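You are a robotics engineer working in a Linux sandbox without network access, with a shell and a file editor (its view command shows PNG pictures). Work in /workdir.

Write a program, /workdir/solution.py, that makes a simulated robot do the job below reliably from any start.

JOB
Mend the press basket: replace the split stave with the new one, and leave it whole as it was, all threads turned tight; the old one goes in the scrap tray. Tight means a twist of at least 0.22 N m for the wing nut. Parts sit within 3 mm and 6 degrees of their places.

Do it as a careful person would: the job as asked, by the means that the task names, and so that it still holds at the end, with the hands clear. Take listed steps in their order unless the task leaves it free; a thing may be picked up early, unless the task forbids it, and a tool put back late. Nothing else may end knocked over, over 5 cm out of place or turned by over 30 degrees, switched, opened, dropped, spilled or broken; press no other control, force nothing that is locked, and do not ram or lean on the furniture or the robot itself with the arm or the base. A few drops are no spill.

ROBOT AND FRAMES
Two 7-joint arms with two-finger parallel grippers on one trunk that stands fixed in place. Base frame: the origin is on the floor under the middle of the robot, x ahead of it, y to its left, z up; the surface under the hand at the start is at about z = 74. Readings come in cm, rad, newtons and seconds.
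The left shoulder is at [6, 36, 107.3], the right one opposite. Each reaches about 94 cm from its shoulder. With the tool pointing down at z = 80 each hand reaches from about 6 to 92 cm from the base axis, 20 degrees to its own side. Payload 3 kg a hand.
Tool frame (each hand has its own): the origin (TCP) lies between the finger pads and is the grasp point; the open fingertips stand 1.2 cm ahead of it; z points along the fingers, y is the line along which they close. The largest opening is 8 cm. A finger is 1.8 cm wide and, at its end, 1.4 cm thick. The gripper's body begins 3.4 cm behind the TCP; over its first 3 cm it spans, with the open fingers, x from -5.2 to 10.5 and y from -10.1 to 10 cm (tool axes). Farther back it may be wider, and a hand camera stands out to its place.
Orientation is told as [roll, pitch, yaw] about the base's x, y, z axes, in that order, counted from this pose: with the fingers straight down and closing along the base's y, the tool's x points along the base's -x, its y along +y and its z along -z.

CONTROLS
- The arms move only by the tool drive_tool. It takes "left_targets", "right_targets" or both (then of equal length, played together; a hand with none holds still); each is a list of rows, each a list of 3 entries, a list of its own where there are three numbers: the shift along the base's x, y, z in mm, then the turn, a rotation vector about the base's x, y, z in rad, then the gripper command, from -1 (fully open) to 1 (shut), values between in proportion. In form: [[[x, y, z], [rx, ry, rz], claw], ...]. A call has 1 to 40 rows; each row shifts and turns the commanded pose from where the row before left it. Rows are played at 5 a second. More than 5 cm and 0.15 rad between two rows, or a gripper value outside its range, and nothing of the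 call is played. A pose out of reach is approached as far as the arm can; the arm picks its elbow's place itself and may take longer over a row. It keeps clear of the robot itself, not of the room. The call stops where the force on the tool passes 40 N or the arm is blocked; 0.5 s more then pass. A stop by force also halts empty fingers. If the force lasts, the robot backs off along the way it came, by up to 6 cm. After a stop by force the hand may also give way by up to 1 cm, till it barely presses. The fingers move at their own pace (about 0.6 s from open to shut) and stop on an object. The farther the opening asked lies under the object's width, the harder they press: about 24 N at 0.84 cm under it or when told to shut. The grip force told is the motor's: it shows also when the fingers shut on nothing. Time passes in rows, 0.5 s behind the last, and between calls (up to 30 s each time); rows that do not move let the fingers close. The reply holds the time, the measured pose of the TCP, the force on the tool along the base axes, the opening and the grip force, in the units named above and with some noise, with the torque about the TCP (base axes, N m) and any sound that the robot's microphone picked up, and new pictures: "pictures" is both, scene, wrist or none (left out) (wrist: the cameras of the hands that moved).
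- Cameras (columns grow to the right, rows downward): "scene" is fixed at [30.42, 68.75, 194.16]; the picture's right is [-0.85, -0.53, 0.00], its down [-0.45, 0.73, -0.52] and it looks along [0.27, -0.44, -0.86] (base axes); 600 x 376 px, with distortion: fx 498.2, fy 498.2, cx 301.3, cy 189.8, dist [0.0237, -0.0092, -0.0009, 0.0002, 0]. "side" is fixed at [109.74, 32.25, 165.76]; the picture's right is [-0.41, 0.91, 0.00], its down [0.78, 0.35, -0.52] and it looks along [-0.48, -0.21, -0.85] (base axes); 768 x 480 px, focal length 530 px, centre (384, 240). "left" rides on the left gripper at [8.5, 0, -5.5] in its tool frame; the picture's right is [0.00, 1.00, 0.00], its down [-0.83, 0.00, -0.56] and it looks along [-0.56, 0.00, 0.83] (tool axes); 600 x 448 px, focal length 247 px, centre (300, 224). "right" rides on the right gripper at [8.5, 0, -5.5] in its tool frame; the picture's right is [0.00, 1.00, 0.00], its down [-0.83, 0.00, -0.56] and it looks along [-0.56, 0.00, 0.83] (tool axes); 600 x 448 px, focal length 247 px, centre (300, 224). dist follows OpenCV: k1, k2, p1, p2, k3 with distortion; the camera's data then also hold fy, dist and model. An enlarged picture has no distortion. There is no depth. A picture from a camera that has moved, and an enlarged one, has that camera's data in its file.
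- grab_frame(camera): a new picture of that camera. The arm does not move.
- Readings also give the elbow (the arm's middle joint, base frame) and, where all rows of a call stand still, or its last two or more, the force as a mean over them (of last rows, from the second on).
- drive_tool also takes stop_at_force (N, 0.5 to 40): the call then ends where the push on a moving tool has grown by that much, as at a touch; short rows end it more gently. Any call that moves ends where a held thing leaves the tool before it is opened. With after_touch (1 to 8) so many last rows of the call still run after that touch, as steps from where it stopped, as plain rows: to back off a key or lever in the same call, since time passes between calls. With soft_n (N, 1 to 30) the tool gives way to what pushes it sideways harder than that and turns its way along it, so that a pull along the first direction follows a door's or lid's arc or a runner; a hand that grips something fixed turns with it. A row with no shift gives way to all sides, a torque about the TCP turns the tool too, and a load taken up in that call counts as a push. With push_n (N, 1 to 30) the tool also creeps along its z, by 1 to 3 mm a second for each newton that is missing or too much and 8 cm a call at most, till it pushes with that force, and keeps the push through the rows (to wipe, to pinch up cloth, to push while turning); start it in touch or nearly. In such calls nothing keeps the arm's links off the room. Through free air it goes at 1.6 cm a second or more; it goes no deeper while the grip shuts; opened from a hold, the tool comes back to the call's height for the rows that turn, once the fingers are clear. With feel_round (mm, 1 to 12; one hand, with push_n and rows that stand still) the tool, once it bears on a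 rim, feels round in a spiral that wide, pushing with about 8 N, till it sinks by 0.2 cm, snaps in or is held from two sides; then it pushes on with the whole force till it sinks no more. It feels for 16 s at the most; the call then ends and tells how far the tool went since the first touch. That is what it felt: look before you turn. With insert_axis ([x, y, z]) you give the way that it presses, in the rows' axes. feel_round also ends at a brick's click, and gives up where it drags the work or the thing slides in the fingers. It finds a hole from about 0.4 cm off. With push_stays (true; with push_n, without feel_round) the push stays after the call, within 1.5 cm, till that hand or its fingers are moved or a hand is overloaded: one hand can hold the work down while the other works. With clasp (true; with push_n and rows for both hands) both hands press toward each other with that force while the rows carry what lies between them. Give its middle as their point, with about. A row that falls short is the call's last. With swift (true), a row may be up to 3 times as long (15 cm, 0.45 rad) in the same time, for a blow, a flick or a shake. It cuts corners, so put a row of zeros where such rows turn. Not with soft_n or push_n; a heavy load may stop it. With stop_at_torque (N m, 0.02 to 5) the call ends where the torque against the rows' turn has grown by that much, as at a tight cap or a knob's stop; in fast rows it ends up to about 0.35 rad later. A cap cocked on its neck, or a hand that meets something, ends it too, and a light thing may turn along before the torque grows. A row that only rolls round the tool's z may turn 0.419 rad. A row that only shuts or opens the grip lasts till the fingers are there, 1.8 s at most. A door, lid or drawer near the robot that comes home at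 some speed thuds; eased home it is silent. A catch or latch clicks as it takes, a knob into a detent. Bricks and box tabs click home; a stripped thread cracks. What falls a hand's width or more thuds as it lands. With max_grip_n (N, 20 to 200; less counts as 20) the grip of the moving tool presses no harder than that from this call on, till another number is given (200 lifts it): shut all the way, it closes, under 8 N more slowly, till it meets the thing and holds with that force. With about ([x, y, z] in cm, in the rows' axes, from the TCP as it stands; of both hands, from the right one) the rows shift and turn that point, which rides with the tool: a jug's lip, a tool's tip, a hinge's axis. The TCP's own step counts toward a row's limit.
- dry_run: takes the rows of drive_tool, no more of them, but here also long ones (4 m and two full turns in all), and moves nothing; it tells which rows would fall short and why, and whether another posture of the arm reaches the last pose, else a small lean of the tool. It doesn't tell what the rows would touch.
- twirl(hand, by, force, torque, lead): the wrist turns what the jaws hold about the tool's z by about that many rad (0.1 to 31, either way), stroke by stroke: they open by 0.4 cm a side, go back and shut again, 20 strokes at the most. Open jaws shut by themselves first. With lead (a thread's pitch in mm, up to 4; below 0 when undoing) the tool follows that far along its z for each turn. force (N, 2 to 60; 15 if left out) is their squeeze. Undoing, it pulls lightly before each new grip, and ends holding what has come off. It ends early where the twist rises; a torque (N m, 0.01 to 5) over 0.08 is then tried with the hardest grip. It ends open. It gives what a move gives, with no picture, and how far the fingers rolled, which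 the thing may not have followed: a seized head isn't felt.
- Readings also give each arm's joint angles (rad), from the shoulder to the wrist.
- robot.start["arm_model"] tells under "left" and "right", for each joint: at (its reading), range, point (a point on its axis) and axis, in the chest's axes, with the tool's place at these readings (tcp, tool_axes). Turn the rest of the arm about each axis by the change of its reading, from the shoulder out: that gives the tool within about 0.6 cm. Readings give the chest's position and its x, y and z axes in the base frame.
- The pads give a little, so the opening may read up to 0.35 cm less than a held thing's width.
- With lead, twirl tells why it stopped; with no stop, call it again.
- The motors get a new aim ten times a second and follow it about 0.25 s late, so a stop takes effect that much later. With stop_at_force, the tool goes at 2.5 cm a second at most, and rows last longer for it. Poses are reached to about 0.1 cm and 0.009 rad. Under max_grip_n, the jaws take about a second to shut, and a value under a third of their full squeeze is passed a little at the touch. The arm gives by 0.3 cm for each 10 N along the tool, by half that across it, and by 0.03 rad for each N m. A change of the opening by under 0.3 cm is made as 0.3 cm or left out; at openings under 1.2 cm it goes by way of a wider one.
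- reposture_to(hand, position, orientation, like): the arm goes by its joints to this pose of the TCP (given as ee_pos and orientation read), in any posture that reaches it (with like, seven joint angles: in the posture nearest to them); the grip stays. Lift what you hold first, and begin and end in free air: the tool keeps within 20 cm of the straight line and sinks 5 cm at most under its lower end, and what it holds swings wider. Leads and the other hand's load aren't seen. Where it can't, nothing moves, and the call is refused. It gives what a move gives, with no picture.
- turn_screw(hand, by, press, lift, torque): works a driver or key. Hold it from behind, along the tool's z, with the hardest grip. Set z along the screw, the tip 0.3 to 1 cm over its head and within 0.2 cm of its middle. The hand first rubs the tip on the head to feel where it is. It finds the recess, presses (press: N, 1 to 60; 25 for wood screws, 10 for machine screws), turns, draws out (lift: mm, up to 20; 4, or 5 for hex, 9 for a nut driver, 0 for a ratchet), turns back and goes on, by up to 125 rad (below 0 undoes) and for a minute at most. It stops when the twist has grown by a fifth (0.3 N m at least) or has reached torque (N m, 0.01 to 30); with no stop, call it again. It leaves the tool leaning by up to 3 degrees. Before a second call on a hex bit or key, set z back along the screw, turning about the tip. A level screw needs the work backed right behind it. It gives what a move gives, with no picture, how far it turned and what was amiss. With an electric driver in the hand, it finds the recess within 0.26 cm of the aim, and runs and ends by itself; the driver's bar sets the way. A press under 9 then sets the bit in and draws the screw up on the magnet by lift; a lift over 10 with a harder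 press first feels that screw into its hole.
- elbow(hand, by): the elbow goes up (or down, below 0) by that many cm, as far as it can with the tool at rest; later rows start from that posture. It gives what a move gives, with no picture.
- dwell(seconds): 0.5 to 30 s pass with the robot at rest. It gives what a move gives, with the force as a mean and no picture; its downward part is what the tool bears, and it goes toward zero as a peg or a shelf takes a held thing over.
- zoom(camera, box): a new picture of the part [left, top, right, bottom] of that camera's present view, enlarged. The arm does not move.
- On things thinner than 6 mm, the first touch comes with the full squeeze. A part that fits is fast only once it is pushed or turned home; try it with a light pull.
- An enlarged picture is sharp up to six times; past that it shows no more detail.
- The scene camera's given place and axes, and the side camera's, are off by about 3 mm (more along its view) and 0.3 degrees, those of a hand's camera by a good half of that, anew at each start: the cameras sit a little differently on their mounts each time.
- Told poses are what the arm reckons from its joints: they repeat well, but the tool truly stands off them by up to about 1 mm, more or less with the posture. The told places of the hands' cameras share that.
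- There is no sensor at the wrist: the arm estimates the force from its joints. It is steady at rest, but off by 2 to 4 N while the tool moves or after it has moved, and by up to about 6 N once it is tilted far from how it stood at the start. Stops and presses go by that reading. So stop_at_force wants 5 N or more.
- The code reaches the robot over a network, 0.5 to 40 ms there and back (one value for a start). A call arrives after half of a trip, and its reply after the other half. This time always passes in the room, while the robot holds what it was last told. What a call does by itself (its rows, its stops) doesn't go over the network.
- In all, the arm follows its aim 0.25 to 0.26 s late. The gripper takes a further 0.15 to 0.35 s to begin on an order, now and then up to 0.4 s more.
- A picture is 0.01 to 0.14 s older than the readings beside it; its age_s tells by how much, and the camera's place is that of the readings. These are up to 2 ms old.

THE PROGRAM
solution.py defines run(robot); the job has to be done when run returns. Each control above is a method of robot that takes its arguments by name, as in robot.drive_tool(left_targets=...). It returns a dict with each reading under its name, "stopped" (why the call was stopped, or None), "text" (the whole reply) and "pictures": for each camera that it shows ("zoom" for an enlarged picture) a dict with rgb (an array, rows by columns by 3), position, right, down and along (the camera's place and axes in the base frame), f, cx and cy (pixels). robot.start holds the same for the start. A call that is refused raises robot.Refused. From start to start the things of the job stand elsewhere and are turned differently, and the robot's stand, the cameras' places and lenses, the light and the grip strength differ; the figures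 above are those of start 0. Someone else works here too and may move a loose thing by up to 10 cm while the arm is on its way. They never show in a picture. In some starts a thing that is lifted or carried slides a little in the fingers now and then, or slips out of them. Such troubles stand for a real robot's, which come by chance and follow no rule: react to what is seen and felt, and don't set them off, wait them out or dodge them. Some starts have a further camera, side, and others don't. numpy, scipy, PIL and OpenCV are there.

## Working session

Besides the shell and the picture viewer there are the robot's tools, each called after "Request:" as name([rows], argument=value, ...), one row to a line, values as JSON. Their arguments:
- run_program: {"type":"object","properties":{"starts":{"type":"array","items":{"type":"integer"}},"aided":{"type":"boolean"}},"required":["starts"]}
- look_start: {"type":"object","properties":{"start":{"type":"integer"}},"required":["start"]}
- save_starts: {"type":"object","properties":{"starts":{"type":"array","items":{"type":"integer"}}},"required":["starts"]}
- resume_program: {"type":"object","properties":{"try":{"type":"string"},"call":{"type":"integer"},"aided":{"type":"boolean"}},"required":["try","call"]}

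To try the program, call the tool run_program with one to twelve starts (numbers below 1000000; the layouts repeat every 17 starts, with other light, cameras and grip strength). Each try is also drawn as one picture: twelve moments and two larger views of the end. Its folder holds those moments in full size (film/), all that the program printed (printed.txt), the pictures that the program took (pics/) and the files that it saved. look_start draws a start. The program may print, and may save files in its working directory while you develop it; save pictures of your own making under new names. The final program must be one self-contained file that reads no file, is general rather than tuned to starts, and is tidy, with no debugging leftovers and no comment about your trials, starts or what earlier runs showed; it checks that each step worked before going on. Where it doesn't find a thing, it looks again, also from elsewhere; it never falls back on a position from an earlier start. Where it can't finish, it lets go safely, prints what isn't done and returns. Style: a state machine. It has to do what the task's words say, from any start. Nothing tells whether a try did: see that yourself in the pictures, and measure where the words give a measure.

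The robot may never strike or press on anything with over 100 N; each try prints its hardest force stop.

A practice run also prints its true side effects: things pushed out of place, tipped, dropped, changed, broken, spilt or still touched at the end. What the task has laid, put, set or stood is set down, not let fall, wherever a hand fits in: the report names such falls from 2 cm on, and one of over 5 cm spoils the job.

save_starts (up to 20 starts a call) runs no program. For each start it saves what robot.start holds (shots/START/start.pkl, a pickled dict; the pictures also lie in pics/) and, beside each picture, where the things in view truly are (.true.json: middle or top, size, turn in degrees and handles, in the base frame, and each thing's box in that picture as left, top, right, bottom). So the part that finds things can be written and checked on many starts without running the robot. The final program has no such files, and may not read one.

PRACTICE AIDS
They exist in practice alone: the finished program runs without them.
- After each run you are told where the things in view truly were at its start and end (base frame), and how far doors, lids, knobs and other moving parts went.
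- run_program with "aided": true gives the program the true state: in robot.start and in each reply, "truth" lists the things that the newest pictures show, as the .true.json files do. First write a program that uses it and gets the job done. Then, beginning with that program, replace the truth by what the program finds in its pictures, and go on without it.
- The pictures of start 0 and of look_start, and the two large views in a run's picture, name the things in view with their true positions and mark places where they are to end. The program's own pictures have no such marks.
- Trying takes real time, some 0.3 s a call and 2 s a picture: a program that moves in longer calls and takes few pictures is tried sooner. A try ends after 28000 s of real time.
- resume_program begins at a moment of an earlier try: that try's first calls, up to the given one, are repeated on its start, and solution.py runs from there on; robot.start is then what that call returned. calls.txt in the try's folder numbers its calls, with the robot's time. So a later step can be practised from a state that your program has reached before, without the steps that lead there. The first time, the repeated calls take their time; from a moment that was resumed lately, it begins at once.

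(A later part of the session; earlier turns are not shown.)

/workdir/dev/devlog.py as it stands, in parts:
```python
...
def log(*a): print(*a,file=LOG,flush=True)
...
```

View /workdir/runs/010_start2/film.png

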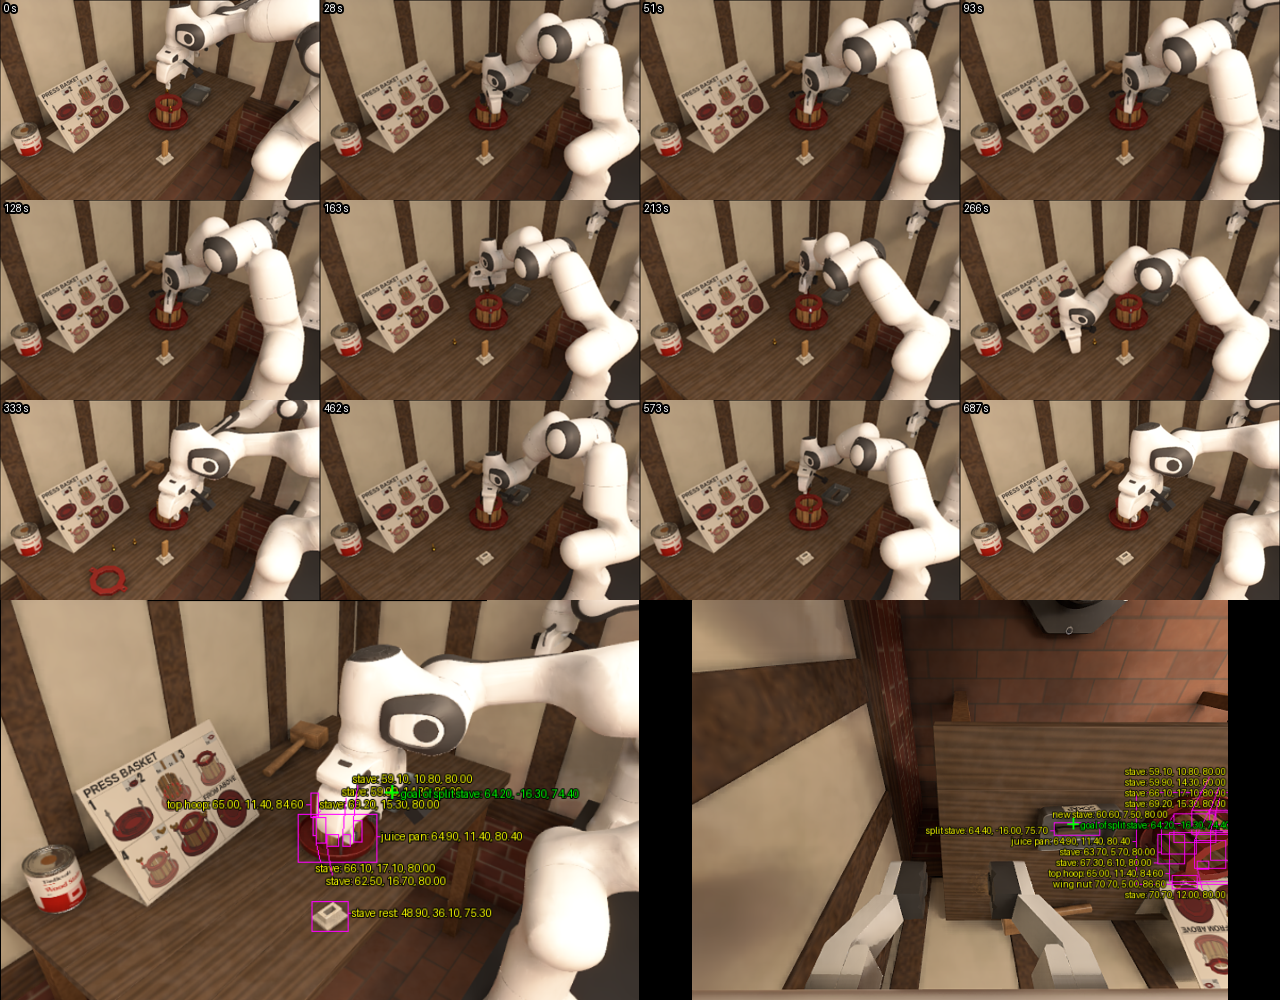

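```bash
cd /workdir && cat > dev/lg.sh <<'EOF'
#!/bin/sh
# lg.sh run from to : log without truth lists
sed -e "s/ \[('.*$//" -e 's/stopped in row \([0-9]*\) ([a-z]* hand): the \([a-z]*\) .*/STOP r\1 \2/' -e "s/'stop_at_//" /workdir/runs/$1/log.txt | sed -n "$2" | cut -c1-${W:-170}
EOF
chmod +x dev/lg.sh; dev/lg.sh 010_start2 '160,400p'
```

```text
#116 l t 260.4 [70.68, 5.0, 88.14] [-0.005, -0.002, 0.347] F [5.1, 2.7, -2.5] T -0.04 w 4.12 q7 0.777   
#117 l t 262.1 [70.67, 4.9, 89.54] [-0.005, 0.0, 0.344] F [3.6, -0.2, -3.6] T 0.09 w 4.12 q7 0.775 {force': 8}  
      -> nut_comes_off True 
== park_nut
      -> free_spot [71.0, 46.0, 73.62] 
#118 l t 266.1 [70.95, 45.95, 77.79] [-0.007, 0.0, 0.949] F [1.7, 0.9, 0.4] T 0.06 w 4.12 q7 0.653   
#119 look check_hold f 571
      fit_shape check_hold [70.9, 45.8, 76.18] yaw 144.9 tilt 0.6 sup 0.93 n 174  0.0s
      -> check_hold True ([0.15, -0.03, 1.61], [0.003, -0.013, -1.58])
#120 l t 266.9 [71.16, 46.2, 77.74] [-0.012, 0.016, 0.934] F [-0.1, 0.2, -1.6] T 0.19 w 4.12 q7 0.627   
#121 l t 268.2 [71.1, 46.16, 76.04] [-0.009, 0.012, 0.937] F [-0.6, -0.5, -1.3] T 0.2 w 4.12 q7 0.627 {force': 8}  
#122 l t 269.6 [71.11, 46.19, 75.77] [-0.009, 0.012, 0.937] F [0.3, 1.6, -1.1] T 0.23 w 4.12 q7 0.627 {force': 6} STOP r4 force
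      -> lower 0.5459852804017231 
#123 l t 271.5 [71.08, 46.18, 80.25] [-0.009, 0.012, 0.935] F [-0.3, 1.4, -0.1] T 0.13 w 5.74 q7 0.637   
== lift_hoop
== calibrate
#124 l t 275.8 [60.59, 7.38, 89.81] [0.002, 0.002, -0.836] F [0.4, 0.4, 0.4] T 0.21 w 5.74 q7 -0.278   
#125 look sight f 247
      fit_shape sight [64.91, 11.24, 74.14] yaw 132.2 tilt 0.0 sup 0.80 n 941  0.1s
      fit_shape sight [64.91, 11.24, 74.14] yaw 132.2 tilt 0.0 sup 0.80 n 941  0.0s
      best_fit measure_on_basket [64.93, 11.22, 83.93] yaw 132.2 tilt 0.0 sup 0.92 n 417  0.0s
#126 l t 277.1 [60.66, 7.29, 89.84] [0.0, 0.002, -0.836] F [0.1, 1.7, 0.2] T 0.09 w 4.52 q7 -0.278   
#127 l t 279.4 [60.69, 7.32, 85.42] [0.0, 0.002, -0.836] F [1.5, 0.2, -0.2] T 0.22 w 4.52 q7 -0.262 {force': 9}  
#128 l t 281.2 [60.68, 7.34, 85.43] [0.0, 0.002, -0.836] F [1.3, 0.3, 0.4] T 0.26 w 2.28 q7 -0.264   
#129 l t 283.2 [60.61, 7.35, 88.02] [-0.003, 0.002, -0.836] F [1.6, -0.1, -2.2] T 0.13 w 2.28 q7 -0.274 {force': 12}  
== park_hoop
      -> free_spot [60.0, 60.0, 73.62] 
#130 l t 287.3 [60.42, 54.24, 77.62] [-0.005, 0.0, 0.066] F [0.7, 1.3, -2.7] T 0.1 w 2.28 q7 -0.358   
#131 look check_hold f 247
      fit_shape check_hold [59.87, 59.89, 76.09] yaw -176.1 tilt 0.2 sup 0.89 n 249  0.0s
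      -> check_hold True ([0.17, 5.68, 1.5], [-0.005, 0.006, 3.14])
#132 l t 288.1 [60.59, 54.35, 77.7] [-0.002, 0.004, 0.066] F [1.0, 0.4, -1.1] T 0.16 w 2.28 q7 -0.353   
#133 l t 289.4 [60.52, 54.39, 75.93] [-0.004, 0.004, 0.066] F [0.6, 0.7, -1.2] T 0.23 w 2.28 q7 -0.358 {force': 8}  
#134 l t 290.9 [60.57, 54.39, 75.64] [-0.002, 0.004, 0.066] F [-0.7, 0.9, -1.6] T 0.25 w 2.28 q7 -0.358 {force': 6} STOP r5 force
      -> lower 0.5008045805991941 
#135 l t 292.9 [60.55, 54.38, 80.17] [-0.002, 0.004, 0.066] F [1.3, 1.4, -0.4] T 0.1 w 3.86 q7 -0.344   
== find_split_stave
#136 l t 296.7 [64.81, 11.22, 95.19] [-0.002, -0.002, -0.396] F [0.2, 4.2, 0.7] T 0.2 w 3.86 q7 0.045   
#137 look sight f 275
      fit_shape sight [64.86, 11.27, 74.2] yaw 132.2 tilt 0.0 sup 0.80 n 1274  0.0s
      fit_shape sight [64.86, 11.27, 74.21] yaw 132.2 tilt 0.0 sup 0.80 n 1275  0.0s
== pull_stave
#138 l t 300.5 [36.03, 44.98, 111.59] [0.0, 0.002, -0.005] F [2.3, 0.8, -2.3] T 0.18 w 3.86 q7 -0.175   
== calibrate
#139 r t 304.8 [64.92, 11.31, 95.27] [-0.002, 0.0, 0.679] F [-0.4, 0.8, -0.6] T -0.03 w 7.99 q7 0.063   
#140 look sight f 247
      fit_shape sight [64.75, 11.03, 74.25] yaw 132.3 tilt 0.0 sup 0.77 n 1350  0.0s
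      fit_shape sight [64.75, 11.03, 74.25] yaw 132.3 tilt 0.0 sup 0.77 n 1350  0.0s
#141 r t 306.7 [64.87, 11.31, 95.22] [-0.002, 0.003, 1.974] F [0.1, 0.4, -0.8] T 0.07 w 7.99 q7 -1.157   
#142 look calibrate f 247
#143 r t 308.8 [64.9, 11.3, 95.23] [0.004, -0.002, -0.319] F [-0.2, -0.6, 0.0] T -0.07 w 7.99 q7 1.0   
#144 look calibrate f 247
      fit_shape calibrate [64.88, 11.32, 74.27] yaw 132.2 tilt 0.0 sup 0.77 n 3957 [0.0562, 0.1713, 0.1304, -0.0035, 0.0033, 0.0021] 0.1s
#145 r t 313.9 [60.49, 7.54, 90.65] [0.004, 0.004, 2.303] F [1.0, 0.4, 0.0] T 0.04 w 7.99 q7 -1.426   
#146 look sight f 247
      fit_shape sight [64.89, 11.33, 74.21] yaw 132.3 tilt 0.0 sup 0.75 n 1233  0.0s
      fit_shape sight [64.89, 11.33, 74.21] yaw 132.3 tilt 0.0 sup 0.75 n 1234  0.0s
      best_fit measure_on_basket [60.59, 7.42, 75.22] yaw -47.7 tilt 0.2 sup 0.36 n 61  0.0s
      -> measure_stave (0.3582995802007619, 0.02926116778712756) 
#147 r t 315.6 [60.56, 7.43, 90.62] [0.003, -0.005, 2.313] F [0.5, 0.6, -0.3] T 0.08 w 3.37 q7 -1.442   
#148 r t 318.9 [60.6, 7.42, 84.04] [-0.005, -0.005, 2.311] F [-0.5, 1.9, 0.5] T 0.03 w 3.37 q7 -1.417 {force': 9}  
#149 r t 320.2 [60.59, 7.44, 84.04] [-0.005, -0.005, 2.311] F [-0.6, 1.8, 0.7] T 0.05 w 1.19 q7 -1.417   
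#150 r t 321.8 [60.59, 7.36, 85.99] [-0.005, -0.005, 2.311] F [0.2, 1.5, -1.8] T -0.04 w 1.19 q7 -1.424 {force': 12}  
#151 r t 323.9 [60.59, 7.42, 97.57] [-0.004, -0.005, 2.311] F [1.0, 0.3, -1.3] T 0.15 w 1.19 q7 -1.466   
== scrap_stave
#152 r t 328.0 [59.67, -18.25, 99.02] [0.001, -0.005, 0.328] F [-0.7, 1.5, -0.6] T 0.09 w 1.19 q7 0.016   
#153 look sight f 586
      fit_shape sight [64.39, -16.2, 73.7] yaw 94.0 tilt 0.0 sup 0.92 n 194  0.0s
      fit_shape sight [64.39, -16.2, 73.72] yaw 94.0 tilt 0.0 sup 0.92 n 194  0.0s
#154 look check_hold f 432
      fit_shape check_hold [59.57, -18.25, 90.25] yaw -161.1 tilt 0.3 sup 0.60 n 76  0.0s
      -> check_hold True ([0.13, 0.02, 8.77], [-0.0, 0.002, 3.14])
#155 r t 332.5 [64.41, -16.26, 85.03] [-0.007, 0.7, -1.501] F [1.0, -0.3, 0.3] T 0.03 w 1.19 q7 0.96   
#156 r t 335.0 [64.34, -16.25, 82.0] [-0.009, 0.698, -1.511] F [2.4, -0.6, 1.0] T 0.25 w 1.19 q7 0.92 {force': 6} STOP r10 force
#157 r t 338.9 [64.67, -19.99, 76.47] [0.002, 0.311, -1.499] F [0.8, 0.3, 3.8] T 0.12 w 1.19 q7 1.169   
#158 r t 342.3 [64.63, -19.97, 90.32] [-0.002, 0.298, -1.499] F [1.6, 0.2, -1.3] T 0.12 w 2.81 q7 1.342   
== take_new_stave
#159 r t 346.2 [35.95, -45.07, 111.54] [0.002, 0.007, 0.002] F [0.0, 1.1, -0.7] T 0.08 w 2.81 q7 -0.005   
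== calibrate
#160 l t 349.7 [48.9, 36.54, 89.43] [-0.002, 0.002, -1.724] F [0.8, 1.3, -0.3] T 0.28 w 3.86 q7 -1.719   
#161 look sight f 499
      fit_shape sight [48.86, 35.87, 74.71] yaw 81.2 tilt 0.0 sup 0.67 n 224  0.0s
      fit_shape sight [48.84, 35.94, 74.94] yaw 80.4 tilt 0.0 sup 0.81 n 225  0.0s
      fit_shape take_new_stave [48.86, 35.95, 74.97] yaw 80.5 tilt 0.2 sup 0.87 n 88  0.0s
#162 l t 350.9 [48.88, 35.94, 89.43] [0.002, -0.002, -1.74] F [0.1, 1.5, 0.1] T 0.15 w 3.37 q7 -1.726   
#163 l t 353.8 [48.88, 36.01, 83.96] [0.002, -0.002, -1.738] F [0.5, 1.5, -0.9] T 0.19 w 3.37 q7 -1.859 {force': 9}  
#164 l t 355.1 [48.83, 35.98, 83.97] [0.002, -0.004, -1.738] F [0.9, 0.5, 1.0] T 0.21 w 1.19 q7 -1.859   
#165 l t 356.9 [48.85, 35.96, 86.33] [0.002, -0.002, -1.738] F [1.6, -0.9, -4.2] T 0.02 w 1.19 q7 -1.792 {force': 12}  
#166 l t 358.0 [48.83, 35.92, 90.39] [0.002, -0.004, -1.738] F [-0.1, -0.3, -0.1] T -0.03 w 1.19 q7 -1.71   
#167 look check_hold f 438
      fit_shape check_hold [48.83, 36.01, 81.44] yaw 80.5 tilt 0.3 sup 0.94 n 82  0.0s
      -> check_hold True ([0.13, -0.03, 8.95], [0.002, 0.003, 3.141])
== set_new_stave
#168 l t 361.2 [60.73, 7.32, 96.73] [-0.002, -0.005, -0.838] F [-1.2, 2.3, 0.1] T 0.13 w 1.19 q7 -0.408   
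#169 look sight f 288
      fit_shape sight [64.88, 11.27, 74.21] yaw 132.3 tilt 0.0 sup 0.82 n 1213  0.0s
      fit_shape sight [64.88, 11.27, 74.21] yaw 132.3 tilt 0.0 sup 0.82 n 1212  0.0s
#170 look check_hold f 434
      fit_shape check_hold [60.56, 7.34, 87.84] yaw 132.0 tilt 0.6 sup 0.89 n 82  0.0s
      -> check_hold True ([0.17, -0.09, 8.89], [-0.008, 0.002, 3.141])
#171 l t 362.1 [60.74, 7.31, 96.73] [-0.002, 0.003, -0.838] F [-0.6, 1.8, 0.1] T 0.14 w 1.19 q7 -0.403   
#172 l t 367.4 [60.77, 7.34, 84.96] [-0.002, 0.004, -0.836] F [-0.4, 2.3, -0.2] T 0.12 w 1.19 q7 -0.431 {force': 8}  
#173 l t 369.3 [60.79, 7.29, 84.15] [-0.002, 0.003, -0.838] F [1.8, -0.2, 1.1] T 0.14 w 1.19 q7 -0.431 {force': 6} STOP r7 force
      -> lower 0.054722810906028485 
#174 l t 371.2 [60.73, 7.29, 88.71] [-0.002, 0.003, -0.838] F [0.7, 1.8, -1.0] T 0.02 w 2.81 q7 -0.417   
== straighten_staves
#175 l t 373.1 [64.85, 11.28, 95.23] [0.002, 0.001, -0.394] F [-0.5, 1.2, -1.0] T 0.03 w 2.81 q7 -0.07   
#176 look sight f 247
      fit_shape sight [64.86, 11.26, 74.21] yaw 132.2 tilt 0.0 sup 0.83 n 1248  0.0s
      fit_shape sight [64.86, 11.26, 74.21] yaw 132.2 tilt 0.0 sup 0.83 n 1248  0.0s
      best_fit measure_on_basket [59.81, 14.16, 75.22] yaw -119.7 tilt 0.2 sup 0.92 n 79  0.0s
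      -> measure_stave (0.9234335692390239, 0.02354347835749361) 
      best_fit measure_on_basket [59.08, 10.64, 75.21] yaw -85.2 tilt 0.2 sup 0.89 n 75  0.0s
      -> measure_stave (0.8855908465505333, 0.029125590359081743) 
      best_fit measure_on_basket [60.57, 7.37, 75.21] yaw -47.2 tilt 0.3 sup 0.88 n 65  0.0s
      -> measure_stave (0.8789521910369787, 0.05339941472429868) 
      best_fit measure_on_basket [63.69, 5.6, 75.21] yaw -10.8 tilt 0.1 sup 0.89 n 88  0.0s
      -> measure_stave (0.8925090101771577, 0.006596499271037888) 
      best_fit measure_on_basket [67.23, 5.98, 75.22] yaw 25.0 tilt 0.2 sup 0.96 n 95  0.0s
      -> measure_stave (0.963940375275875, 0.0346587043995213) 
      best_fit measure_on_basket [69.89, 8.39, 75.22] yaw 59.3 tilt 0.2 sup 0.93 n 71  0.0s
      -> measure_stave (0.9313269293459462, 0.03289122693362045) 
      best_fit measure_on_basket [70.62, 11.85, 75.2] yaw 95.3 tilt 0.2 sup 0.95 n 71  0.0s
      -> measure_stave (0.9500122026799588, 0.07543639779078892) 
      best_fit measure_on_basket [69.15, 15.15, 75.21] yaw 132.6 tilt 0.1 sup 0.91 n 87  0.0s
      -> measure_stave (0.9066030139128967, 0.00997069353237942) 
      best_fit measure_on_basket [66.04, 16.95, 75.21] yaw 168.9 tilt 0.1 sup 0.90 n 79  0.0s
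      -> measure_stave (0.8971377871529476, 0.012483736577414146) 
      best_fit measure_on_basket [62.47, 16.56, 75.22] yaw -156.1 tilt 0.2 sup 0.89 n 70  0.0s
      -> measure_stave (0.8876002749380044, 0.022012247750231192) 
== take_hoop
== calibrate
#177 l t 377.1 [60.39, 54.26, 83.05] [0.002, -0.002, 0.065] F [-0.2, 2.3, 1.9] T 0.1 w 2.81 q7 -0.501   
#178 look sight f 279
      fit_shape sight [60.05, 60.03, 74.1] yaw -176.1 tilt 0.0 sup 0.97 n 432  0.0s
      fit_shape sight [60.04, 60.03, 74.11] yaw -176.1 tilt 0.0 sup 0.97 n 432  0.0s
#179 l t 378.7 [60.44, 54.25, 79.06] [-0.003, 0.007, 0.073] F [-0.6, 2.4, -1.0] T 0.23 w 4.49 q7 -0.543   
#180 l t 380.6 [60.53, 54.28, 75.64] [-0.004, 0.005, 0.072] F [0.7, 0.9, 0.4] T 0.1 w 4.49 q7 -0.569 {force': 9}  
#181 l t 382.0 [60.46, 54.24, 75.63] [-0.004, 0.005, 0.073] F [0.4, 1.4, -0.1] T 0.14 w 2.28 q7 -0.569   
#182 l t 383.6 [60.42, 54.26, 80.58] [-0.002, 0.005, 0.073] F [-0.4, 0.0, -4.0] T 0.01 w 2.28 q7 -0.524   
#183 look check_hold f 247
      fit_shape check_hold [59.98, 59.94, 79.06] yaw -176.0 tilt 0.5 sup 0.89 n 251  0.0s
      -> check_hold True ([0.02, 5.7, 1.51], [0.012, -0.015, -3.139])
== seat_hoop
#184 l t 387.6 [60.7, 7.42, 90.2] [-0.012, 0.012, -0.831] F [-1.0, -0.1, -0.8] T 0.11 w 2.28 q7 -0.408   
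#185 look sight f 247
      fit_shape sight [64.89, 11.27, 74.2] yaw 132.3 tilt 0.0 sup 0.81 n 677  0.0s
      fit_shape sight [64.89, 11.27, 74.2] yaw 132.3 tilt 0.0 sup 0.80 n 677  0.0s
#186 look check_hold f 247
      fit_shape check_hold [64.94, 11.24, 88.68] yaw 132.3 tilt 0.4 sup 0.92 n 250  0.0s
      -> check_hold True ([-0.06, 5.72, 1.45], [0.01, -0.012, -3.14])
#187 l t 388.5 [60.7, 7.44, 90.24] [-0.007, 0.011, -0.829] F [-0.5, -0.5, -1.5] T 0.02 w 2.28 q7 -0.403   
#188 l t 390.6 [60.65, 7.51, 86.32] [-0.005, 0.004, -0.829] F [1.6, 2.6, -2.5] T 0.24 w 2.28 q7 -0.428 {force': 10}  
#189 l t 392.6 [60.68, 7.51, 85.45] [-0.003, 0.004, -0.829] F [0.0, 1.2, -0.8] T 0.08 w 2.28 q7 -0.428 {force': 8} STOP r8 force
      -> lower -0.04626288308588755 
#190 l t 394.6 [60.65, 7.49, 89.96] [-0.003, 0.004, -0.831] F [0.9, 2.4, -2.3] T 0.09 w 3.86 q7 -0.414   
#191 l t 396.5 [64.89, 11.3, 95.17] [-0.005, 0.002, -0.394] F [0.0, 0.8, -1.0] T 0.18 w 3.86 q7 -0.08   
#192 look sight f 247
      fit_shape sight [64.91, 11.27, 74.18] yaw 132.2 tilt 0.0 sup 0.86 n 910  0.1s
      fit_shape sight [64.91, 11.27, 74.18] yaw 132.2 tilt 0.0 sup 0.86 n 910  0.0s
      best_fit measure_on_basket [64.95, 11.27, 83.94] yaw 132.2 tilt 0.6 sup 0.95 n 445  0.0s
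== take_nut
== calibrate
#193 l t 401.0 [66.06, 36.92, 79.69] [0.004, 0.002, -2.328] F [0.7, 2.1, 0.2] T 0.08 w 3.86 q7 -2.386   
#194 look sight f 780
      fit_shape sight [66.0, 36.94, 74.1] yaw 136.3 tilt 0.0 sup 0.97 n 201  0.0s
      fit_shape sight [66.02, 36.96, 74.15] yaw 136.3 tilt 0.0 sup 0.97 n 201  0.0s
#195 l t 402.4 [66.05, 36.92, 79.66] [0.003, 0.002, -2.337] F [-0.3, 2.1, -1.0] T 0.07 w 5.58 q7 -2.393   
#196 l t 404.5 [66.0, 36.95, 75.81] [0.003, 0.002, -2.337] F [0.6, 1.8, -0.6] T 0.31 w 5.58 q7 -2.414 {force': 9}  
#197 l t 406.1 [66.03, 36.98, 75.79] [-0.005, -0.003, -2.337] F [0.0, 1.7, -2.3] T 0.2 w 4.12 q7 -2.409   
== perch_nut
#198 l t 409.0 [59.08, 17.63, 91.55] [-0.007, -0.009, -2.414] F [-0.8, 3.1, -1.3] T -0.01 w 4.12 q7 -2.066   
#199 look sight f 247
      fit_shape sight [64.94, 11.29, 74.16] yaw 132.2 tilt 0.0 sup 0.87 n 967  0.0s
      fit_shape sight [64.94, 11.29, 74.16] yaw 132.2 tilt 0.0 sup 0.87 n 967  0.0s
#200 look check_hold f 568
      fit_shape check_hold [59.2, 17.62, 89.91] yaw 131.8 tilt 0.5 sup 0.89 n 184  0.0s
      -> check_hold True ([0.1, 0.1, 1.64], [0.001, 0.003, 1.569])
#201 look perch_nut f 1458
      fit_shape perch_nut [59.13, 17.65, 74.16] yaw 132.2 tilt 0.0 sup 0.50 n 150  0.0s
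#202 l t 410.0 [59.01, 17.68, 91.53] [-0.005, 0.0, -2.405] F [-0.5, 1.6, -1.2] T 0.11 w 4.12 q7 -2.051   
#203 l t 411.7 [59.07, 17.64, 88.73] [0.002, -0.002, -2.405] F [-0.5, 1.2, 1.0] T 0.1 w 4.12 q7 -2.066 {force': 8}  
#204 l t 413.4 [59.0, 17.68, 87.95] [0.002, 0.0, -2.405] F [1.0, -0.3, -0.1] T 0.25 w 4.12 q7 -2.066 {force': 6} STOP r6 force
      -> lower 0.0029501663262863076 
#205 l t 415.6 [59.01, 17.68, 91.9] [0.004, 0.0, -2.405] F [-1.3, 0.8, -1.3] T 0.12 w 5.74 q7 -2.066   
== tighten
== calibrate
#206 l t 418.7 [59.11, 17.66, 91.83] [-0.005, 0.002, -0.834] F [-0.6, 1.1, -0.2] T 0.24 w 5.74 q7 -0.541   
#207 look sight f 300
      fit_shape sight [64.89, 11.28, 74.19] yaw 132.3 tilt 0.0 sup 0.83 n 1221  0.1s
      fit_shape sight [64.89, 11.28, 74.19] yaw 132.3 tilt 0.0 sup 0.83 n 1221  0.0s
#208 look sight_nut f 754
      best_fit measure_on_basket [59.09, 17.67, 86.35] yaw 132.3 tilt 0.0 sup 0.95 n 170  0.1s
#209 l t 419.9 [59.11, 17.66, 91.84] [0.003, 0.0, -0.826] F [1.2, 0.9, 0.7] T 0.27 w 5.74 q7 -0.525   
#210 l t 422.0 [59.08, 17.67, 88.03] [0.003, 0.002, -0.826] F [-0.7, 0.6, -1.7] T 0.22 w 5.74 q7 -0.536 {force': 9}  
#211 l t 423.6 [59.15, 17.68, 88.08] [0.003, 0.002, -0.826] F [1.3, 2.7, -2.4] T 0.14 w 1.68 q7 -0.534   
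#212 l t 424.3 [59.15, 17.68, 88.08] [0.003, 0.002, -0.826] F [-0.2, 2.2, 0.0] T 0.14 w 1.68 q7 -0.536   
#213 l t 426.0 [59.01, 17.72, 88.09] [0.002, -0.002, -2.685] F [-4.2, 5.9, 2.1] T 0.16 w 1.68 q7 -2.299 {torque': 0.45}  
#214 l t 429.4 [59.12, 17.65, 87.98] [0.003, 0.004, 0.454] F [1.0, -0.2, -1.4] T -0.04 w 5.58 q7 0.663   
#215 l t 431.1 [59.1, 17.77, 88.01] [0.005, 0.003, 0.455] F [-1.8, 4.6, -1.5] T -0.01 w 1.68 q7 0.663   
#216 l t 431.8 [59.1, 17.77, 88.01] [0.005, 0.003, 0.455] F [-3.1, 4.2, 0.7] T 0.02 w 1.68 q7 0.663   
#217 l t 434.9 [59.06, 17.75, 87.94] [-0.002, -0.002, -2.684] F [-1.0, 3.4, -0.7] T 0.07 w 1.68 q7 -2.292 {torque': 0.45}  
#218 l t 437.8 [59.1, 17.7, 87.94] [-0.002, -0.001, 0.457] F [-0.8, 0.3, -0.5] T 0.13 w 5.58 q7 0.665   
#219 l t 439.6 [59.09, 17.77, 87.94] [0.0, -0.001, 0.456] F [-1.1, 3.2, -0.4] T 0.13 w 1.68 q7 0.665   
#220 l t 440.3 [59.09, 17.77, 87.94] [0.0, -0.001, 0.456] F [-3.3, 4.1, 2.1] T 0.13 w 1.68 q7 0.665   
#221 l t 442.6 [59.06, 17.74, 87.86] [0.0, -0.002, -2.69] F [-1.7, 2.1, -0.2] T 0.28 w 1.68 q7 -2.297 {torque': 0.45}  
#222 l t 445.5 [59.11, 17.65, 87.91] [-0.002, 0.0, 0.457] F [-0.3, 2.6, -0.7] T 0.18 w 5.58 q7 0.667   
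#223 l t 447.2 [59.07, 17.75, 87.92] [0.0, 0.002, 0.457] F [-0.2, 5.0, 0.6] T 0.18 w 1.68 q7 0.667   
#224 l t 448.0 [59.07, 17.75, 87.92] [0.0, 0.002, 0.457] F [-1.6, 5.1, 3.3] T 0.19 w 1.68 q7 0.667   
#225 l t 450.3 [59.1, 17.76, 87.87] [0.0, 0.0, -2.684] F [-2.9, 3.5, 2.4] T 0.05 w 1.68 q7 -2.288 {torque': 0.45}  
#226 l t 453.6 [59.1, 17.68, 87.84] [0.006, 0.003, 0.455] F [-0.1, 0.7, 1.1] T 0.2 w 5.58 q7 0.67   
#227 l t 455.4 [59.09, 17.77, 87.82] [0.007, 0.004, 0.455] F [-1.0, 3.0, -0.4] T 0.17 w 1.68 q7 0.67   
#228 l t 456.1 [59.1, 17.77, 87.82] [0.007, 0.004, 0.455] F [-2.7, 3.3, 2.2] T 0.17 w 1.68 q7 0.668   
#229 l t 458.4 [59.08, 17.75, 87.76] [-0.002, -0.002, -2.688] F [-1.5, 5.7, -1.7] T 0.12 w 1.68 q7 -2.29 {torque': 0.45}  
#230 l t 461.6 [59.13, 17.66, 87.83] [0.0, -0.004, 0.457] F [-0.7, 1.9, 0.1] T 0.12 w 5.58 q7 0.674   
#231 l t 463.4 [59.08, 17.75, 87.81] [0.002, -0.004, 0.459] F [-2.7, 2.8, 0.4] T 0.15 w 1.68 q7 0.674   
#232 l t 464.1 [59.08, 17.75, 87.81] [0.002, -0.004, 0.459] F [-3.7, 3.3, 2.5] T 0.14 w 1.68 q7 0.674   
#233 l t 466.4 [59.12, 17.77, 87.74] [0.0, 0.0, -2.681] F [-5.4, 5.3, 1.6] T 0.19 w 1.68 q7 -2.281 {torque': 0.45}  
#234 l t 469.9 [59.14, 17.74, 87.74] [-0.002, 0.002, 0.457] F [0.3, 2.1, 0.7] T 0.01 w 5.58 q7 0.665   
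#235 l t 471.6 [59.12, 17.77, 87.76] [0.0, 0.002, 0.457] F [-1.3, 5.4, 0.1] T 0.04 w 1.68 q7 0.665   
#236 l t 472.4 [59.12, 17.77, 87.76] [0.0, 0.002, 0.457] F [-3.2, 6.1, 2.7] T 0.06 w 1.68 q7 0.665   
#237 l t 475.9 [59.05, 17.74, 87.67] [0.0, -0.002, -2.681] F [-2.4, 4.5, 2.5] T 0.09 w 1.68 q7 -2.283 {torque': 0.45}  
#238 l t 479.2 [59.14, 17.7, 87.71] [0.0, 0.0, 0.457] F [-0.6, 1.3, 0.4] T -0.01 w 5.58 q7 0.665   
#239 l t 481.0 [59.09, 17.77, 87.71] [0.0, 0.002, 0.455] F [-1.5, 4.0, 1.2] T 0.1 w 1.68 q7 0.665   
#240 l t 481.7 [59.09, 17.77, 87.71] [0.001, 0.002, 0.455] F [-3.4, 4.7, 4.0] T 0.1 w 1.68 q7 0.665   
#241 l t 484.0 [59.08, 17.75, 87.62] [-0.002, -0.002, -2.683] F [-3.8, 4.4, 1.8] T 0.13 w 1.68 q7 -2.283 {torque': 0.45}  
#242 l t 487.4 [59.12, 17.66, 87.61] [0.002, 0.002, 0.456] F [0.3, -0.2, -1.9] T 0.19 w 5.58 q7 0.665   
#243 l t 488.9 [59.07, 17.75, 87.59] [0.004, 0.002, 0.458] F [-2.1, 2.5, -0.5] T 0.21 w 1.68 q7 0.667   
#244 l t 489.6 [59.07, 17.75, 87.59] [0.004, 0.002, 0.458] F [-3.2, 2.5, 2.1] T 0.21 w 1.68 q7 0.667   
#245 l t 491.9 [59.08, 17.77, 87.51] [-0.002, 0.002, -2.684] F [-2.7, 3.6, -2.8] T 0.32 w 1.68 q7 -2.278 {torque': 0.45}  
#246 l t 495.3 [59.14, 17.68, 87.56] [-0.002, 0.002, 0.463] F [-0.5, 0.7, -1.8] T 0.19 w 5.58 q7 0.67   
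#247 l t 497.0 [59.09, 17.78, 87.54] [-0.002, 0.002, 0.456] F [-1.6, 4.9, -0.5] T 0.21 w 1.68 q7 0.665   
#248 l t 497.7 [59.09, 17.78, 87.54] [-0.002, 0.004, 0.456] F [-3.3, 5.4, 2.1] T 0.21 w 1.68 q7 0.665   
#249 l t 500.0 [59.07, 17.76, 87.5] [0.0, 0.002, -2.684] F [-1.3, 3.7, -1.3] T 0.39 w 1.68 q7 -2.272 {torque': 0.45}  
#250 l t 503.6 [59.11, 17.66, 87.46] [-0.002, 0.003, 0.462] F [-0.3, 2.0, -0.8] T 0.17 w 5.58 q7 0.674   
#251 l t 505.3 [59.08, 17.75, 87.47] [0.0, 0.004, 0.457] F [-2.3, 4.4, -1.7] T 0.09 w 1.68 q7 0.668   
#252 l t 506.0 [59.08, 17.75, 87.47] [0.0, 0.004, 0.457] F [-3.3, 3.6, 0.3] T 0.11 w 1.68 q7 0.667   
#253 l t 510.7 [59.09, 17.76, 87.4] [-0.002, -0.002, -2.688] F [-3.8, 2.9, 0.2] T 0.31 w 1.68 q7 -2.276 {torque': 0.45}  
#254 l t 513.6 [59.1, 17.67, 87.39] [0.005, 0.0, 0.461] F [1.6, 1.0, -1.1] T 0.14 w 5.58 q7 0.679   
#255 l t 515.4 [59.12, 17.76, 87.39] [0.005, 0.002, 0.461] F [0.1, 3.7, -1.1] T 0.17 w 1.68 q7 0.677   
#256 l t 516.1 [59.12, 17.76, 87.39] [0.005, 0.002, 0.461] F [-1.5, 4.5, 1.2] T 0.16 w 1.68 q7 0.677   
```

```bash
cd /workdir && dev/lg.sh 010_start2 '401,440p' | cut -c1-130; echo ------0; dev/lg.sh 010_start0 '1,$p' | tail -22; echo -----1;  dev/lg.sh 010_start1 '1,$p' | tail -24
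```

```text
#257 l t 520.0 [59.07, 17.74, 87.34] [0.0, 0.002, -2.681] F [-2.3, 4.3, 0.9] T 0.17 w 1.68 q7 -2.267 {torque': 0.45}  
#258 l t 522.9 [59.1, 17.64, 87.34] [0.004, 0.003, 0.456] F [2.9, 1.4, -0.6] T 0.11 w 5.58 q7 0.672   
#259 l t 524.7 [59.08, 17.76, 87.32] [0.005, 0.003, 0.456] F [-1.9, 3.7, 0.5] T 0.07 w 1.68 q7 0.672   
#260 l t 525.4 [59.08, 17.76, 87.32] [0.005, 0.003, 0.456] F [-3.1, 3.8, 2.6] T 0.08 w 1.68 q7 0.67   
#261 l t 529.4 [59.08, 17.64, 87.29] [-0.005, 0.0, -1.633] F [-1.4, 2.3, -1.2] T 0.33 w 1.65 q7 -1.276 {torque': 0.45} STOP r12 to
#262 l t 530.3 [59.08, 17.66, 87.29] [-0.008, -0.002, -1.667] F [0.4, 0.7, -0.5] T 0.51 w 1.68 q7 -1.309   
#263 l t 531.2 [59.09, 17.68, 87.29] [-0.007, 0.004, -1.721] F [-1.2, 0.7, -0.4] T 0.71 w 1.72 q7 -1.353   
#264 l t 532.1 [59.09, 17.68, 87.29] [-0.01, 0.0, -1.766] F [-3.0, 3.5, 0.5] T 0.66 w 1.72 q7 -1.4   
#265 l t 533.1 [59.09, 17.69, 87.29] [-0.009, -0.003, -1.815] F [-5.1, 5.6, 2.2] T 0.64 w 1.72 q7 -1.449   
#266 l t 534.0 [59.09, 17.69, 87.29] [-0.009, -0.002, -1.86] F [-0.3, 3.0, -0.8] T 0.64 w 1.72 q7 -1.489   
#267 l t 534.9 [59.11, 17.71, 87.26] [-0.009, -0.002, -1.913] F [-3.2, 2.9, -0.7] T 0.63 w 1.72 q7 -1.539   
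#268 l t 535.8 [59.11, 17.71, 87.26] [-0.01, -0.003, -1.958] F [-2.3, 3.6, -1.4] T 0.77 w 1.75 q7 -1.58   
#269 l t 536.8 [59.11, 17.71, 87.26] [-0.008, 0.0, -1.981] F [-2.2, 4.1, -1.8] T 0.86 w 1.75 q7 -1.597   
      -> nip_up 0.6133333333333334 
#270 l t 538.9 [59.12, 17.66, 91.19] [-0.002, -0.003, -2.004] F [-0.9, 0.1, -0.7] T 0.17 w 5.64 q7 -1.635   
== check_nut
#271 l t 539.8 [59.11, 17.64, 91.2] [0.002, 0.005, -1.982] F [1.9, 1.3, 0.6] T 0.1 w 5.64 q7 -1.604   
#272 look sight f 247
      fit_shape sight [64.86, 11.27, 74.15] yaw 132.4 tilt 0.0 sup 0.78 n 1104  0.1s
      fit_shape sight [64.86, 11.27, 74.15] yaw 132.4 tilt 0.0 sup 0.78 n 1104  0.0s
#273 look sight_nut f 764
      best_fit measure_on_basket [59.04, 17.64, 85.57] yaw 102.8 tilt 0.0 sup 0.93 n 186  0.1s
== take_nut
== calibrate
#274 l t 543.3 [71.04, 46.06, 79.54] [-0.004, -0.002, -2.196] F [-2.2, 0.6, -0.3] T 0.07 w 5.64 q7 -2.33   
#275 look sight f 773
      fit_shape sight [71.02, 45.96, 74.11] yaw 144.0 tilt 0.0 sup 0.98 n 202  0.0s
      fit_shape sight [71.04, 45.99, 74.15] yaw 144.0 tilt 0.0 sup 0.97 n 202  0.0s
#276 l t 544.3 [71.12, 45.95, 79.56] [0.004, -0.003, -2.196] F [-0.3, 0.8, -0.1] T 0.1 w 5.64 q7 -2.335   
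#277 l t 546.4 [71.1, 45.98, 75.94] [0.004, -0.005, -2.196] F [-1.6, 0.6, -0.8] T 0.23 w 5.64 q7 -2.332 {force': 9}  
#278 l t 548.2 [71.09, 45.97, 75.92] [0.004, -0.005, -2.196] F [-1.9, 0.2, -1.1] T 0.24 w 4.16 q7 -2.332   
== perch_nut
#279 l t 552.1 [70.68, 4.8, 91.69] [0.01, -0.01, -2.396] F [-0.7, 1.7, -0.8] T 0.07 w 4.16 q7 -1.873   
#280 look sight f 247
      fit_shape sight [64.85, 11.28, 74.11] yaw 132.3 tilt 0.0 sup 0.80 n 1021  0.1s
      fit_shape sight [64.85, 11.28, 74.11] yaw 132.3 tilt 0.0 sup 0.80 n 1021  0.0s
#281 look check_hold f 573
      fit_shape check_hold [70.76, 4.74, 89.94] yaw 132.2 tilt 1.4 sup 0.90 n 186  0.0s
      -> check_hold True ([0.03, 0.08, 1.75], [-0.008, 0.014, 1.58])
#282 look perch_nut f 1477
------0
#195 l t 419.2 [69.4, 13.5, 95.35] [-0.005, 0.0, -0.338] F [0.4, -0.3, 1.0] T -0.06 w 3.88 q7 -0.138   
#196 look sight f 247
      fit_shape sight [69.47, 13.48, 74.35] yaw 71.8 tilt 0.0 sup 0.82 n 1009  0.1s
      fit_shape sight [69.47, 13.48, 74.35] yaw 71.8 tilt 0.0 sup 0.82 n 1009  0.0s
      best_fit measure_on_basket [69.47, 13.49, 84.15] yaw 71.8 tilt 0.3 sup 0.91 n 459  0.0s
== take_nut
== calibrate
#197 l t 422.9 [69.12, 53.08, 80.14] [-0.002, 0.0, 1.045] F [1.0, 0.5, 0.9] T -0.03 w 3.88 q7 0.417   
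#198 look sight f 773
      fit_shape sight [69.02, 52.96, 74.29] yaw 150.2 tilt 0.0 sup 0.95 n 201  0.0s
      fit_shape sight [69.01, 52.95, 74.31] yaw 150.2 tilt 0.0 sup 0.94 n 201  0.0s
#199 l t 424.3 [69.02, 52.86, 80.15] [-0.003, 0.0, 1.045] F [1.1, 0.5, 1.2] T -0.05 w 5.59 q7 0.417   
#200 l t 426.6 [69.0, 52.85, 75.92] [-0.002, 0.002, 1.052] F [0.1, -0.2, 1.5] T 0.1 w 5.59 q7 0.393 {force': 9}  
#201 l t 428.2 [69.01, 52.88, 76.03] [-0.002, 0.002, 1.052] F [-0.6, -0.1, 0.5] T 0.12 w 4.14 q7 0.393   
== perch_nut
#202 l t 430.5 [70.54, 36.7, 91.69] [0.005, -0.002, 0.344] F [1.4, 0.7, 0.6] T -0.11 w 0.68 q7 0.117  STOP r10 held
!! perch_nut the wing nut slipped out of the fingers
== recover
!! recover the wing nut slipped out of the fingers
#203 l t 433.8 [36.09, 45.04, 112.11] [-0.002, 0.0, 0.002] F [1.4, 0.0, 0.3] T 0.06 w 0.0 q7 0.108   
#204 r t 434.8 [35.99, -45.07, 112.14] [0.001, 0.002, -0.003] F [1.7, -1.3, 0.7] T 0.03 w 2.81 q7 -0.047   
END
-----1
      best_fit measure_on_basket [42.91, 8.46, 75.28] yaw -172.4 tilt 0.2 sup 0.96 n 103  0.0s
      -> measure_stave (0.9592867895064183, 0.030518252318275554) 
== take_hoop
#182 r t 388.8 [35.94, -45.02, 112.25] [0.004, -0.002, -0.004] F [-0.5, -0.3, 1.4] T 0.08 w 2.8 q7 -0.244   
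== calibrate
#183 l t 391.5 [53.38, 39.24, 83.7] [0.0, 0.002, -0.115] F [0.5, 0.9, 0.6] T 0.02 w 3.85 q7 -0.377   
#184 look sight f 279
      fit_shape sight [54.03, 44.99, 74.34] yaw 173.6 tilt 0.0 sup 0.96 n 429  0.0s
      fit_shape sight [54.03, 44.99, 74.34] yaw 173.6 tilt 0.0 sup 0.95 n 429  0.0s
#185 l t 393.2 [53.38, 39.22, 79.29] [0.0, 0.002, -0.115] F [-0.8, -0.5, 0.2] T -0.1 w 4.44 q7 -0.485   
#186 l t 395.2 [53.39, 39.21, 75.83] [0.0, 0.002, -0.115] F [-1.2, 0.1, 0.4] T 0.05 w 4.44 q7 -0.543 {force': 9}  
#187 l t 396.5 [53.39, 39.21, 75.8] [0.002, 0.002, -0.115] F [-1.4, -0.1, 0.3] T 0.07 w 2.27 q7 -0.541   
#188 l t 398.0 [53.36, 39.19, 80.78] [-0.003, 0.002, -0.116] F [0.0, 0.2, -1.7] T 0.02 w 2.27 q7 -0.456   
#189 look check_hold f 247
      fit_shape check_hold [53.96, 44.87, 79.08] yaw 173.4 tilt 1.6 sup 0.91 n 277  0.0s
      -> check_hold True ([0.06, 5.72, 1.68], [0.006, 0.038, -3.141])
== seat_hoop
#190 l t 399.5 [50.51, 31.74, 91.87] [0.012, -0.005, -0.311] F [-0.5, 0.5, -0.3] T -0.01 w 0.0 q7 -0.171  STOP r6 held
!! seat_hoop the hoop slipped out of the fingers
== recover
!! recover the hoop slipped out of the fingers
#191 l t 402.0 [35.97, 45.0, 112.28] [0.004, -0.004, 0.002] F [0.5, 0.4, 0.8] T -0.06 w 0.0 q7 0.026   
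#192 r t 402.9 [36.03, -44.97, 112.35] [0.004, -0.002, 0.0] F [-1.1, -0.7, 0.2] T 0.09 w 2.8 q7 -0.244   
END
```

```bash
cd /workdir && dev/lg.sh 010_start3 '/== take_hoop/,/== tighten/p' | head -120 | cut -c1-150; grep -n "slip\|left the\|thud\|sound" runs/010_start*/log.txt | cut -c1-400
```

```text
== take_hoop
== calibrate
#175 l t 377.1 [55.99, 60.83, 83.19] [0.002, -0.005, -0.758] F [0.5, -0.8, 0.6] T 0.15 w 2.81 q7 -1.414   
#176 look sight f 279
      fit_shape sight [60.01, 64.97, 74.1] yaw 136.4 tilt 0.0 sup 0.92 n 432  0.0s
      fit_shape sight [60.01, 64.97, 74.11] yaw 136.4 tilt 0.0 sup 0.93 n 430  0.0s
#177 l t 378.9 [56.0, 60.75, 79.08] [0.002, 0.002, -0.766] F [0.8, -3.5, 2.0] T 0.09 w 4.51 q7 -1.443   
#178 l t 380.8 [56.08, 60.75, 76.82] [0.0, 0.002, -0.766] F [0.4, -3.0, 1.4] T 0.1 w 4.51 q7 -1.457 {force': 9} STOP r7 force
!! take_hoop the fingers met something on the way to the hoop
== recover
#179 l t 382.7 [55.99, 60.75, 81.25] [0.0, 0.002, -0.766] F [-0.8, -1.2, 1.7] T 0.14 w 6.1 q7 -1.419   
== take_hoop
== calibrate
#180 l t 383.6 [55.94, 60.79, 83.53] [0.0, 0.002, -0.759] F [0.9, -0.8, 0.8] T 0.02 w 6.1 q7 -1.391   
#181 look sight f 280
      fit_shape sight [59.9, 64.85, 74.09] yaw 136.5 tilt 0.0 sup 0.06 n 455  0.0s
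== search
#182 l t 387.0 [52.95, 61.15, 107.8] [0.001, 0.002, 0.492] F [-0.2, -2.5, 0.9] T 0.11 w 6.1 q7 0.023   
#183 look search f 247
      identify pick_out [58.33, 59.25, 74.09] yaw 138.5 tilt 0.0 sup 0.90 n 471  0.2s
      identify pick_out [67.3, 59.06, 74.08] yaw -142.2 tilt 0.0 sup 0.18 n 503  0.2s
      identify pick_out [59.28, 52.59, 74.08] yaw 73.3 tilt 0.0 sup 0.10 n 491  0.2s
#184 l t 390.3 [54.47, 54.94, 83.54] [0.0, -0.007, -0.723] F [0.5, -0.9, 1.7] T 0.07 w 6.1 q7 -1.285   
#185 look sight f 279
      fit_shape sight [58.27, 59.25, 74.1] yaw 138.6 tilt 0.0 sup 0.93 n 446  0.0s
      fit_shape sight [58.27, 59.25, 74.1] yaw 138.6 tilt 0.0 sup 0.92 n 446  0.0s
#186 l t 391.9 [54.38, 54.94, 79.07] [-0.004, 0.0, -0.723] F [-0.7, -2.8, 0.6] T 0.02 w 4.51 q7 -1.325   
#187 l t 393.8 [54.43, 54.95, 75.52] [-0.004, 0.0, -0.723] F [0.5, -0.5, 2.4] T 0.17 w 4.51 q7 -1.356 {force': 9}  
#188 l t 395.1 [54.42, 54.95, 75.52] [-0.004, 0.0, -0.721] F [-0.3, 0.3, 1.9] T 0.27 w 2.25 q7 -1.356   
#189 l t 396.6 [54.33, 54.98, 80.53] [-0.002, 0.002, -0.723] F [1.2, -0.1, -1.8] T -0.01 w 2.25 q7 -1.299   
#190 look check_hold f 247
      fit_shape check_hold [58.29, 59.39, 79.15] yaw 138.6 tilt 0.3 sup 0.91 n 253  0.0s
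      -> check_hold True ([-0.05, 5.92, 1.37], [0.003, -0.012, -3.141])
== seat_hoop
#191 l t 400.4 [61.89, 12.94, 90.0] [-0.012, 0.007, -1.649] F [0.5, -1.3, -1.1] T 0.0 w 2.25 q7 -1.269   
#192 look sight f 247
      fit_shape sight [67.72, 12.5, 74.17] yaw 85.5 tilt 0.0 sup 0.75 n 699  0.0s
      fit_shape sight [67.72, 12.5, 74.17] yaw 85.5 tilt 0.0 sup 0.75 n 699  0.0s
#193 look check_hold f 247
      fit_shape check_hold [67.81, 12.61, 88.53] yaw 85.3 tilt 0.4 sup 0.86 n 258  0.0s
      -> check_hold True ([0.12, 5.95, 1.4], [0.003, -0.012, -3.139])
#194 l t 401.2 [61.84, 12.87, 90.01] [-0.003, 0.002, -1.64] F [0.3, -1.9, -1.3] T 0.06 w 2.25 q7 -1.262   
#195 l t 403.3 [61.79, 12.86, 86.25] [-0.003, 0.002, -1.642] F [0.6, -1.0, -1.6] T 0.12 w 2.25 q7 -1.262 {force': 10}  
#196 l t 405.6 [61.81, 12.84, 85.36] [-0.003, 0.002, -1.642] F [-1.2, -1.0, -1.2] T 0.04 w 2.25 q7 -1.262 {force': 8} STOP r8 force
      -> lower -0.05459459728339766 
#197 l t 407.5 [61.79, 12.92, 89.82] [-0.003, 0.002, -1.64] F [1.0, -1.9, 3.0] T 0.05 w 3.86 q7 -1.257   
#198 l t 410.6 [67.72, 12.64, 95.14] [0.002, 0.0, -0.37] F [0.7, -1.9, 2.5] T 0.11 w 3.86 q7 -0.075   
#199 look sight f 247
      fit_shape sight [67.78, 12.49, 74.14] yaw 85.7 tilt 0.0 sup 0.80 n 984  0.0s
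      fit_shape sight [67.78, 12.49, 74.14] yaw 85.7 tilt 0.0 sup 0.80 n 984  0.0s
      best_fit measure_on_basket [67.79, 12.51, 83.92] yaw 85.7 tilt 0.5 sup 0.90 n 458  0.0s
== take_nut
== calibrate
#200 l t 414.9 [55.96, 46.89, 79.73] [0.002, -0.003, -2.136] F [1.6, -1.3, 0.1] T 0.08 w 3.86 q7 -2.482   
#201 look sight f 769
      fit_shape sight [56.01, 47.0, 74.12] yaw 147.5 tilt 0.0 sup 0.97 n 202  0.0s
      fit_shape sight [56.02, 47.02, 74.15] yaw 147.5 tilt 0.0 sup 0.96 n 202  0.0s
#202 l t 416.6 [56.03, 47.07, 79.74] [-0.006, 0.002, -2.135] F [-0.3, -0.7, 0.6] T -0.01 w 5.57 q7 -2.47   
#203 l t 418.7 [55.99, 46.99, 75.78] [-0.006, 0.002, -2.136] F [1.7, -1.4, 0.5] T 0.09 w 5.57 q7 -2.491 {force': 9}  
#204 l t 420.6 [55.99, 46.99, 75.78] [-0.006, 0.002, -2.136] F [1.8, -1.4, 0.4] T 0.06 w 4.12 q7 -2.491   
== perch_nut
#205 l t 425.7 [68.43, 21.07, 91.49] [-0.01, 0.002, -0.066] F [-0.1, 0.3, -2.5] T 0.08 w 4.12 q7 0.035   
#206 look sight f 247
      fit_shape sight [67.81, 12.45, 74.12] yaw 85.9 tilt 0.0 sup 0.84 n 992  0.0s
      fit_shape sight [67.81, 12.45, 74.12] yaw 85.9 tilt 0.0 sup 0.84 n 992  0.0s
#207 look check_hold f 564
      fit_shape check_hold [68.65, 21.09, 89.86] yaw -94.0 tilt 0.7 sup 0.90 n 174  0.0s
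      -> check_hold True ([-0.22, 0.05, 1.62], [-0.011, -0.007, 1.574])
#208 look perch_nut f 1458
      fit_shape perch_nut [68.45, 21.03, 74.12] yaw 85.9 tilt 0.0 sup 0.45 n 150  0.0s
#209 l t 426.6 [68.26, 21.0, 91.48] [-0.007, 0.01, -0.068] F [0.0, -0.1, -1.2] T 0.16 w 4.12 q7 0.038   
#210 l t 428.3 [68.26, 21.02, 88.69] [-0.007, 0.01, -0.068] F [0.4, -2.8, 0.3] T 0.06 w 4.12 q7 0.026 {force': 8}  
#211 l t 429.9 [68.22, 21.01, 87.94] [-0.005, 0.011, -0.068] F [-0.6, -1.9, 1.4] T 0.11 w 4.12 q7 0.024 {force': 6} STOP r6 force
      -> lower 0.040344878541375806 
#212 l t 431.8 [68.25, 20.99, 91.82] [-0.005, 0.011, -0.068] F [0.4, 0.2, -0.5] T 0.08 w 5.7 q7 0.044   
== tighten
runs/010_start0/log.txt:337:#202 l t 430.5 [70.54, 36.7, 91.69] [0.005, -0.002, 0.344] F [1.4, 0.7, 0.6] T -0.11 w 0.68 q7 0.117  stopped in row 10 (left hand): the held thing left the tool; the commanded pose is now the measured one ['heard: thud']
runs/010_start0/log.txt:338:!! perch_nut the wing nut slipped out of the fingers
runs/010_start0/log.txt:340:!! recover the wing nut slipped out of the fingers
runs/010_start1/log.txt:311:#190 l t 399.5 [50.51, 31.74, 91.87] [0.012, -0.005, -0.311] F [-0.5, 0.5, -0.3] T -0.01 w 0.0 q7 -0.171  stopped in row 6 (left hand): the held thing left the tool; the commanded pose is now the measured one ['heard: thud']
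runs/010_start1/log.txt:312:!! seat_hoop the hoop slipped out of the fingers
runs/010_start1/log.txt:314:!! recover the hoop slipped out of the fingers
```

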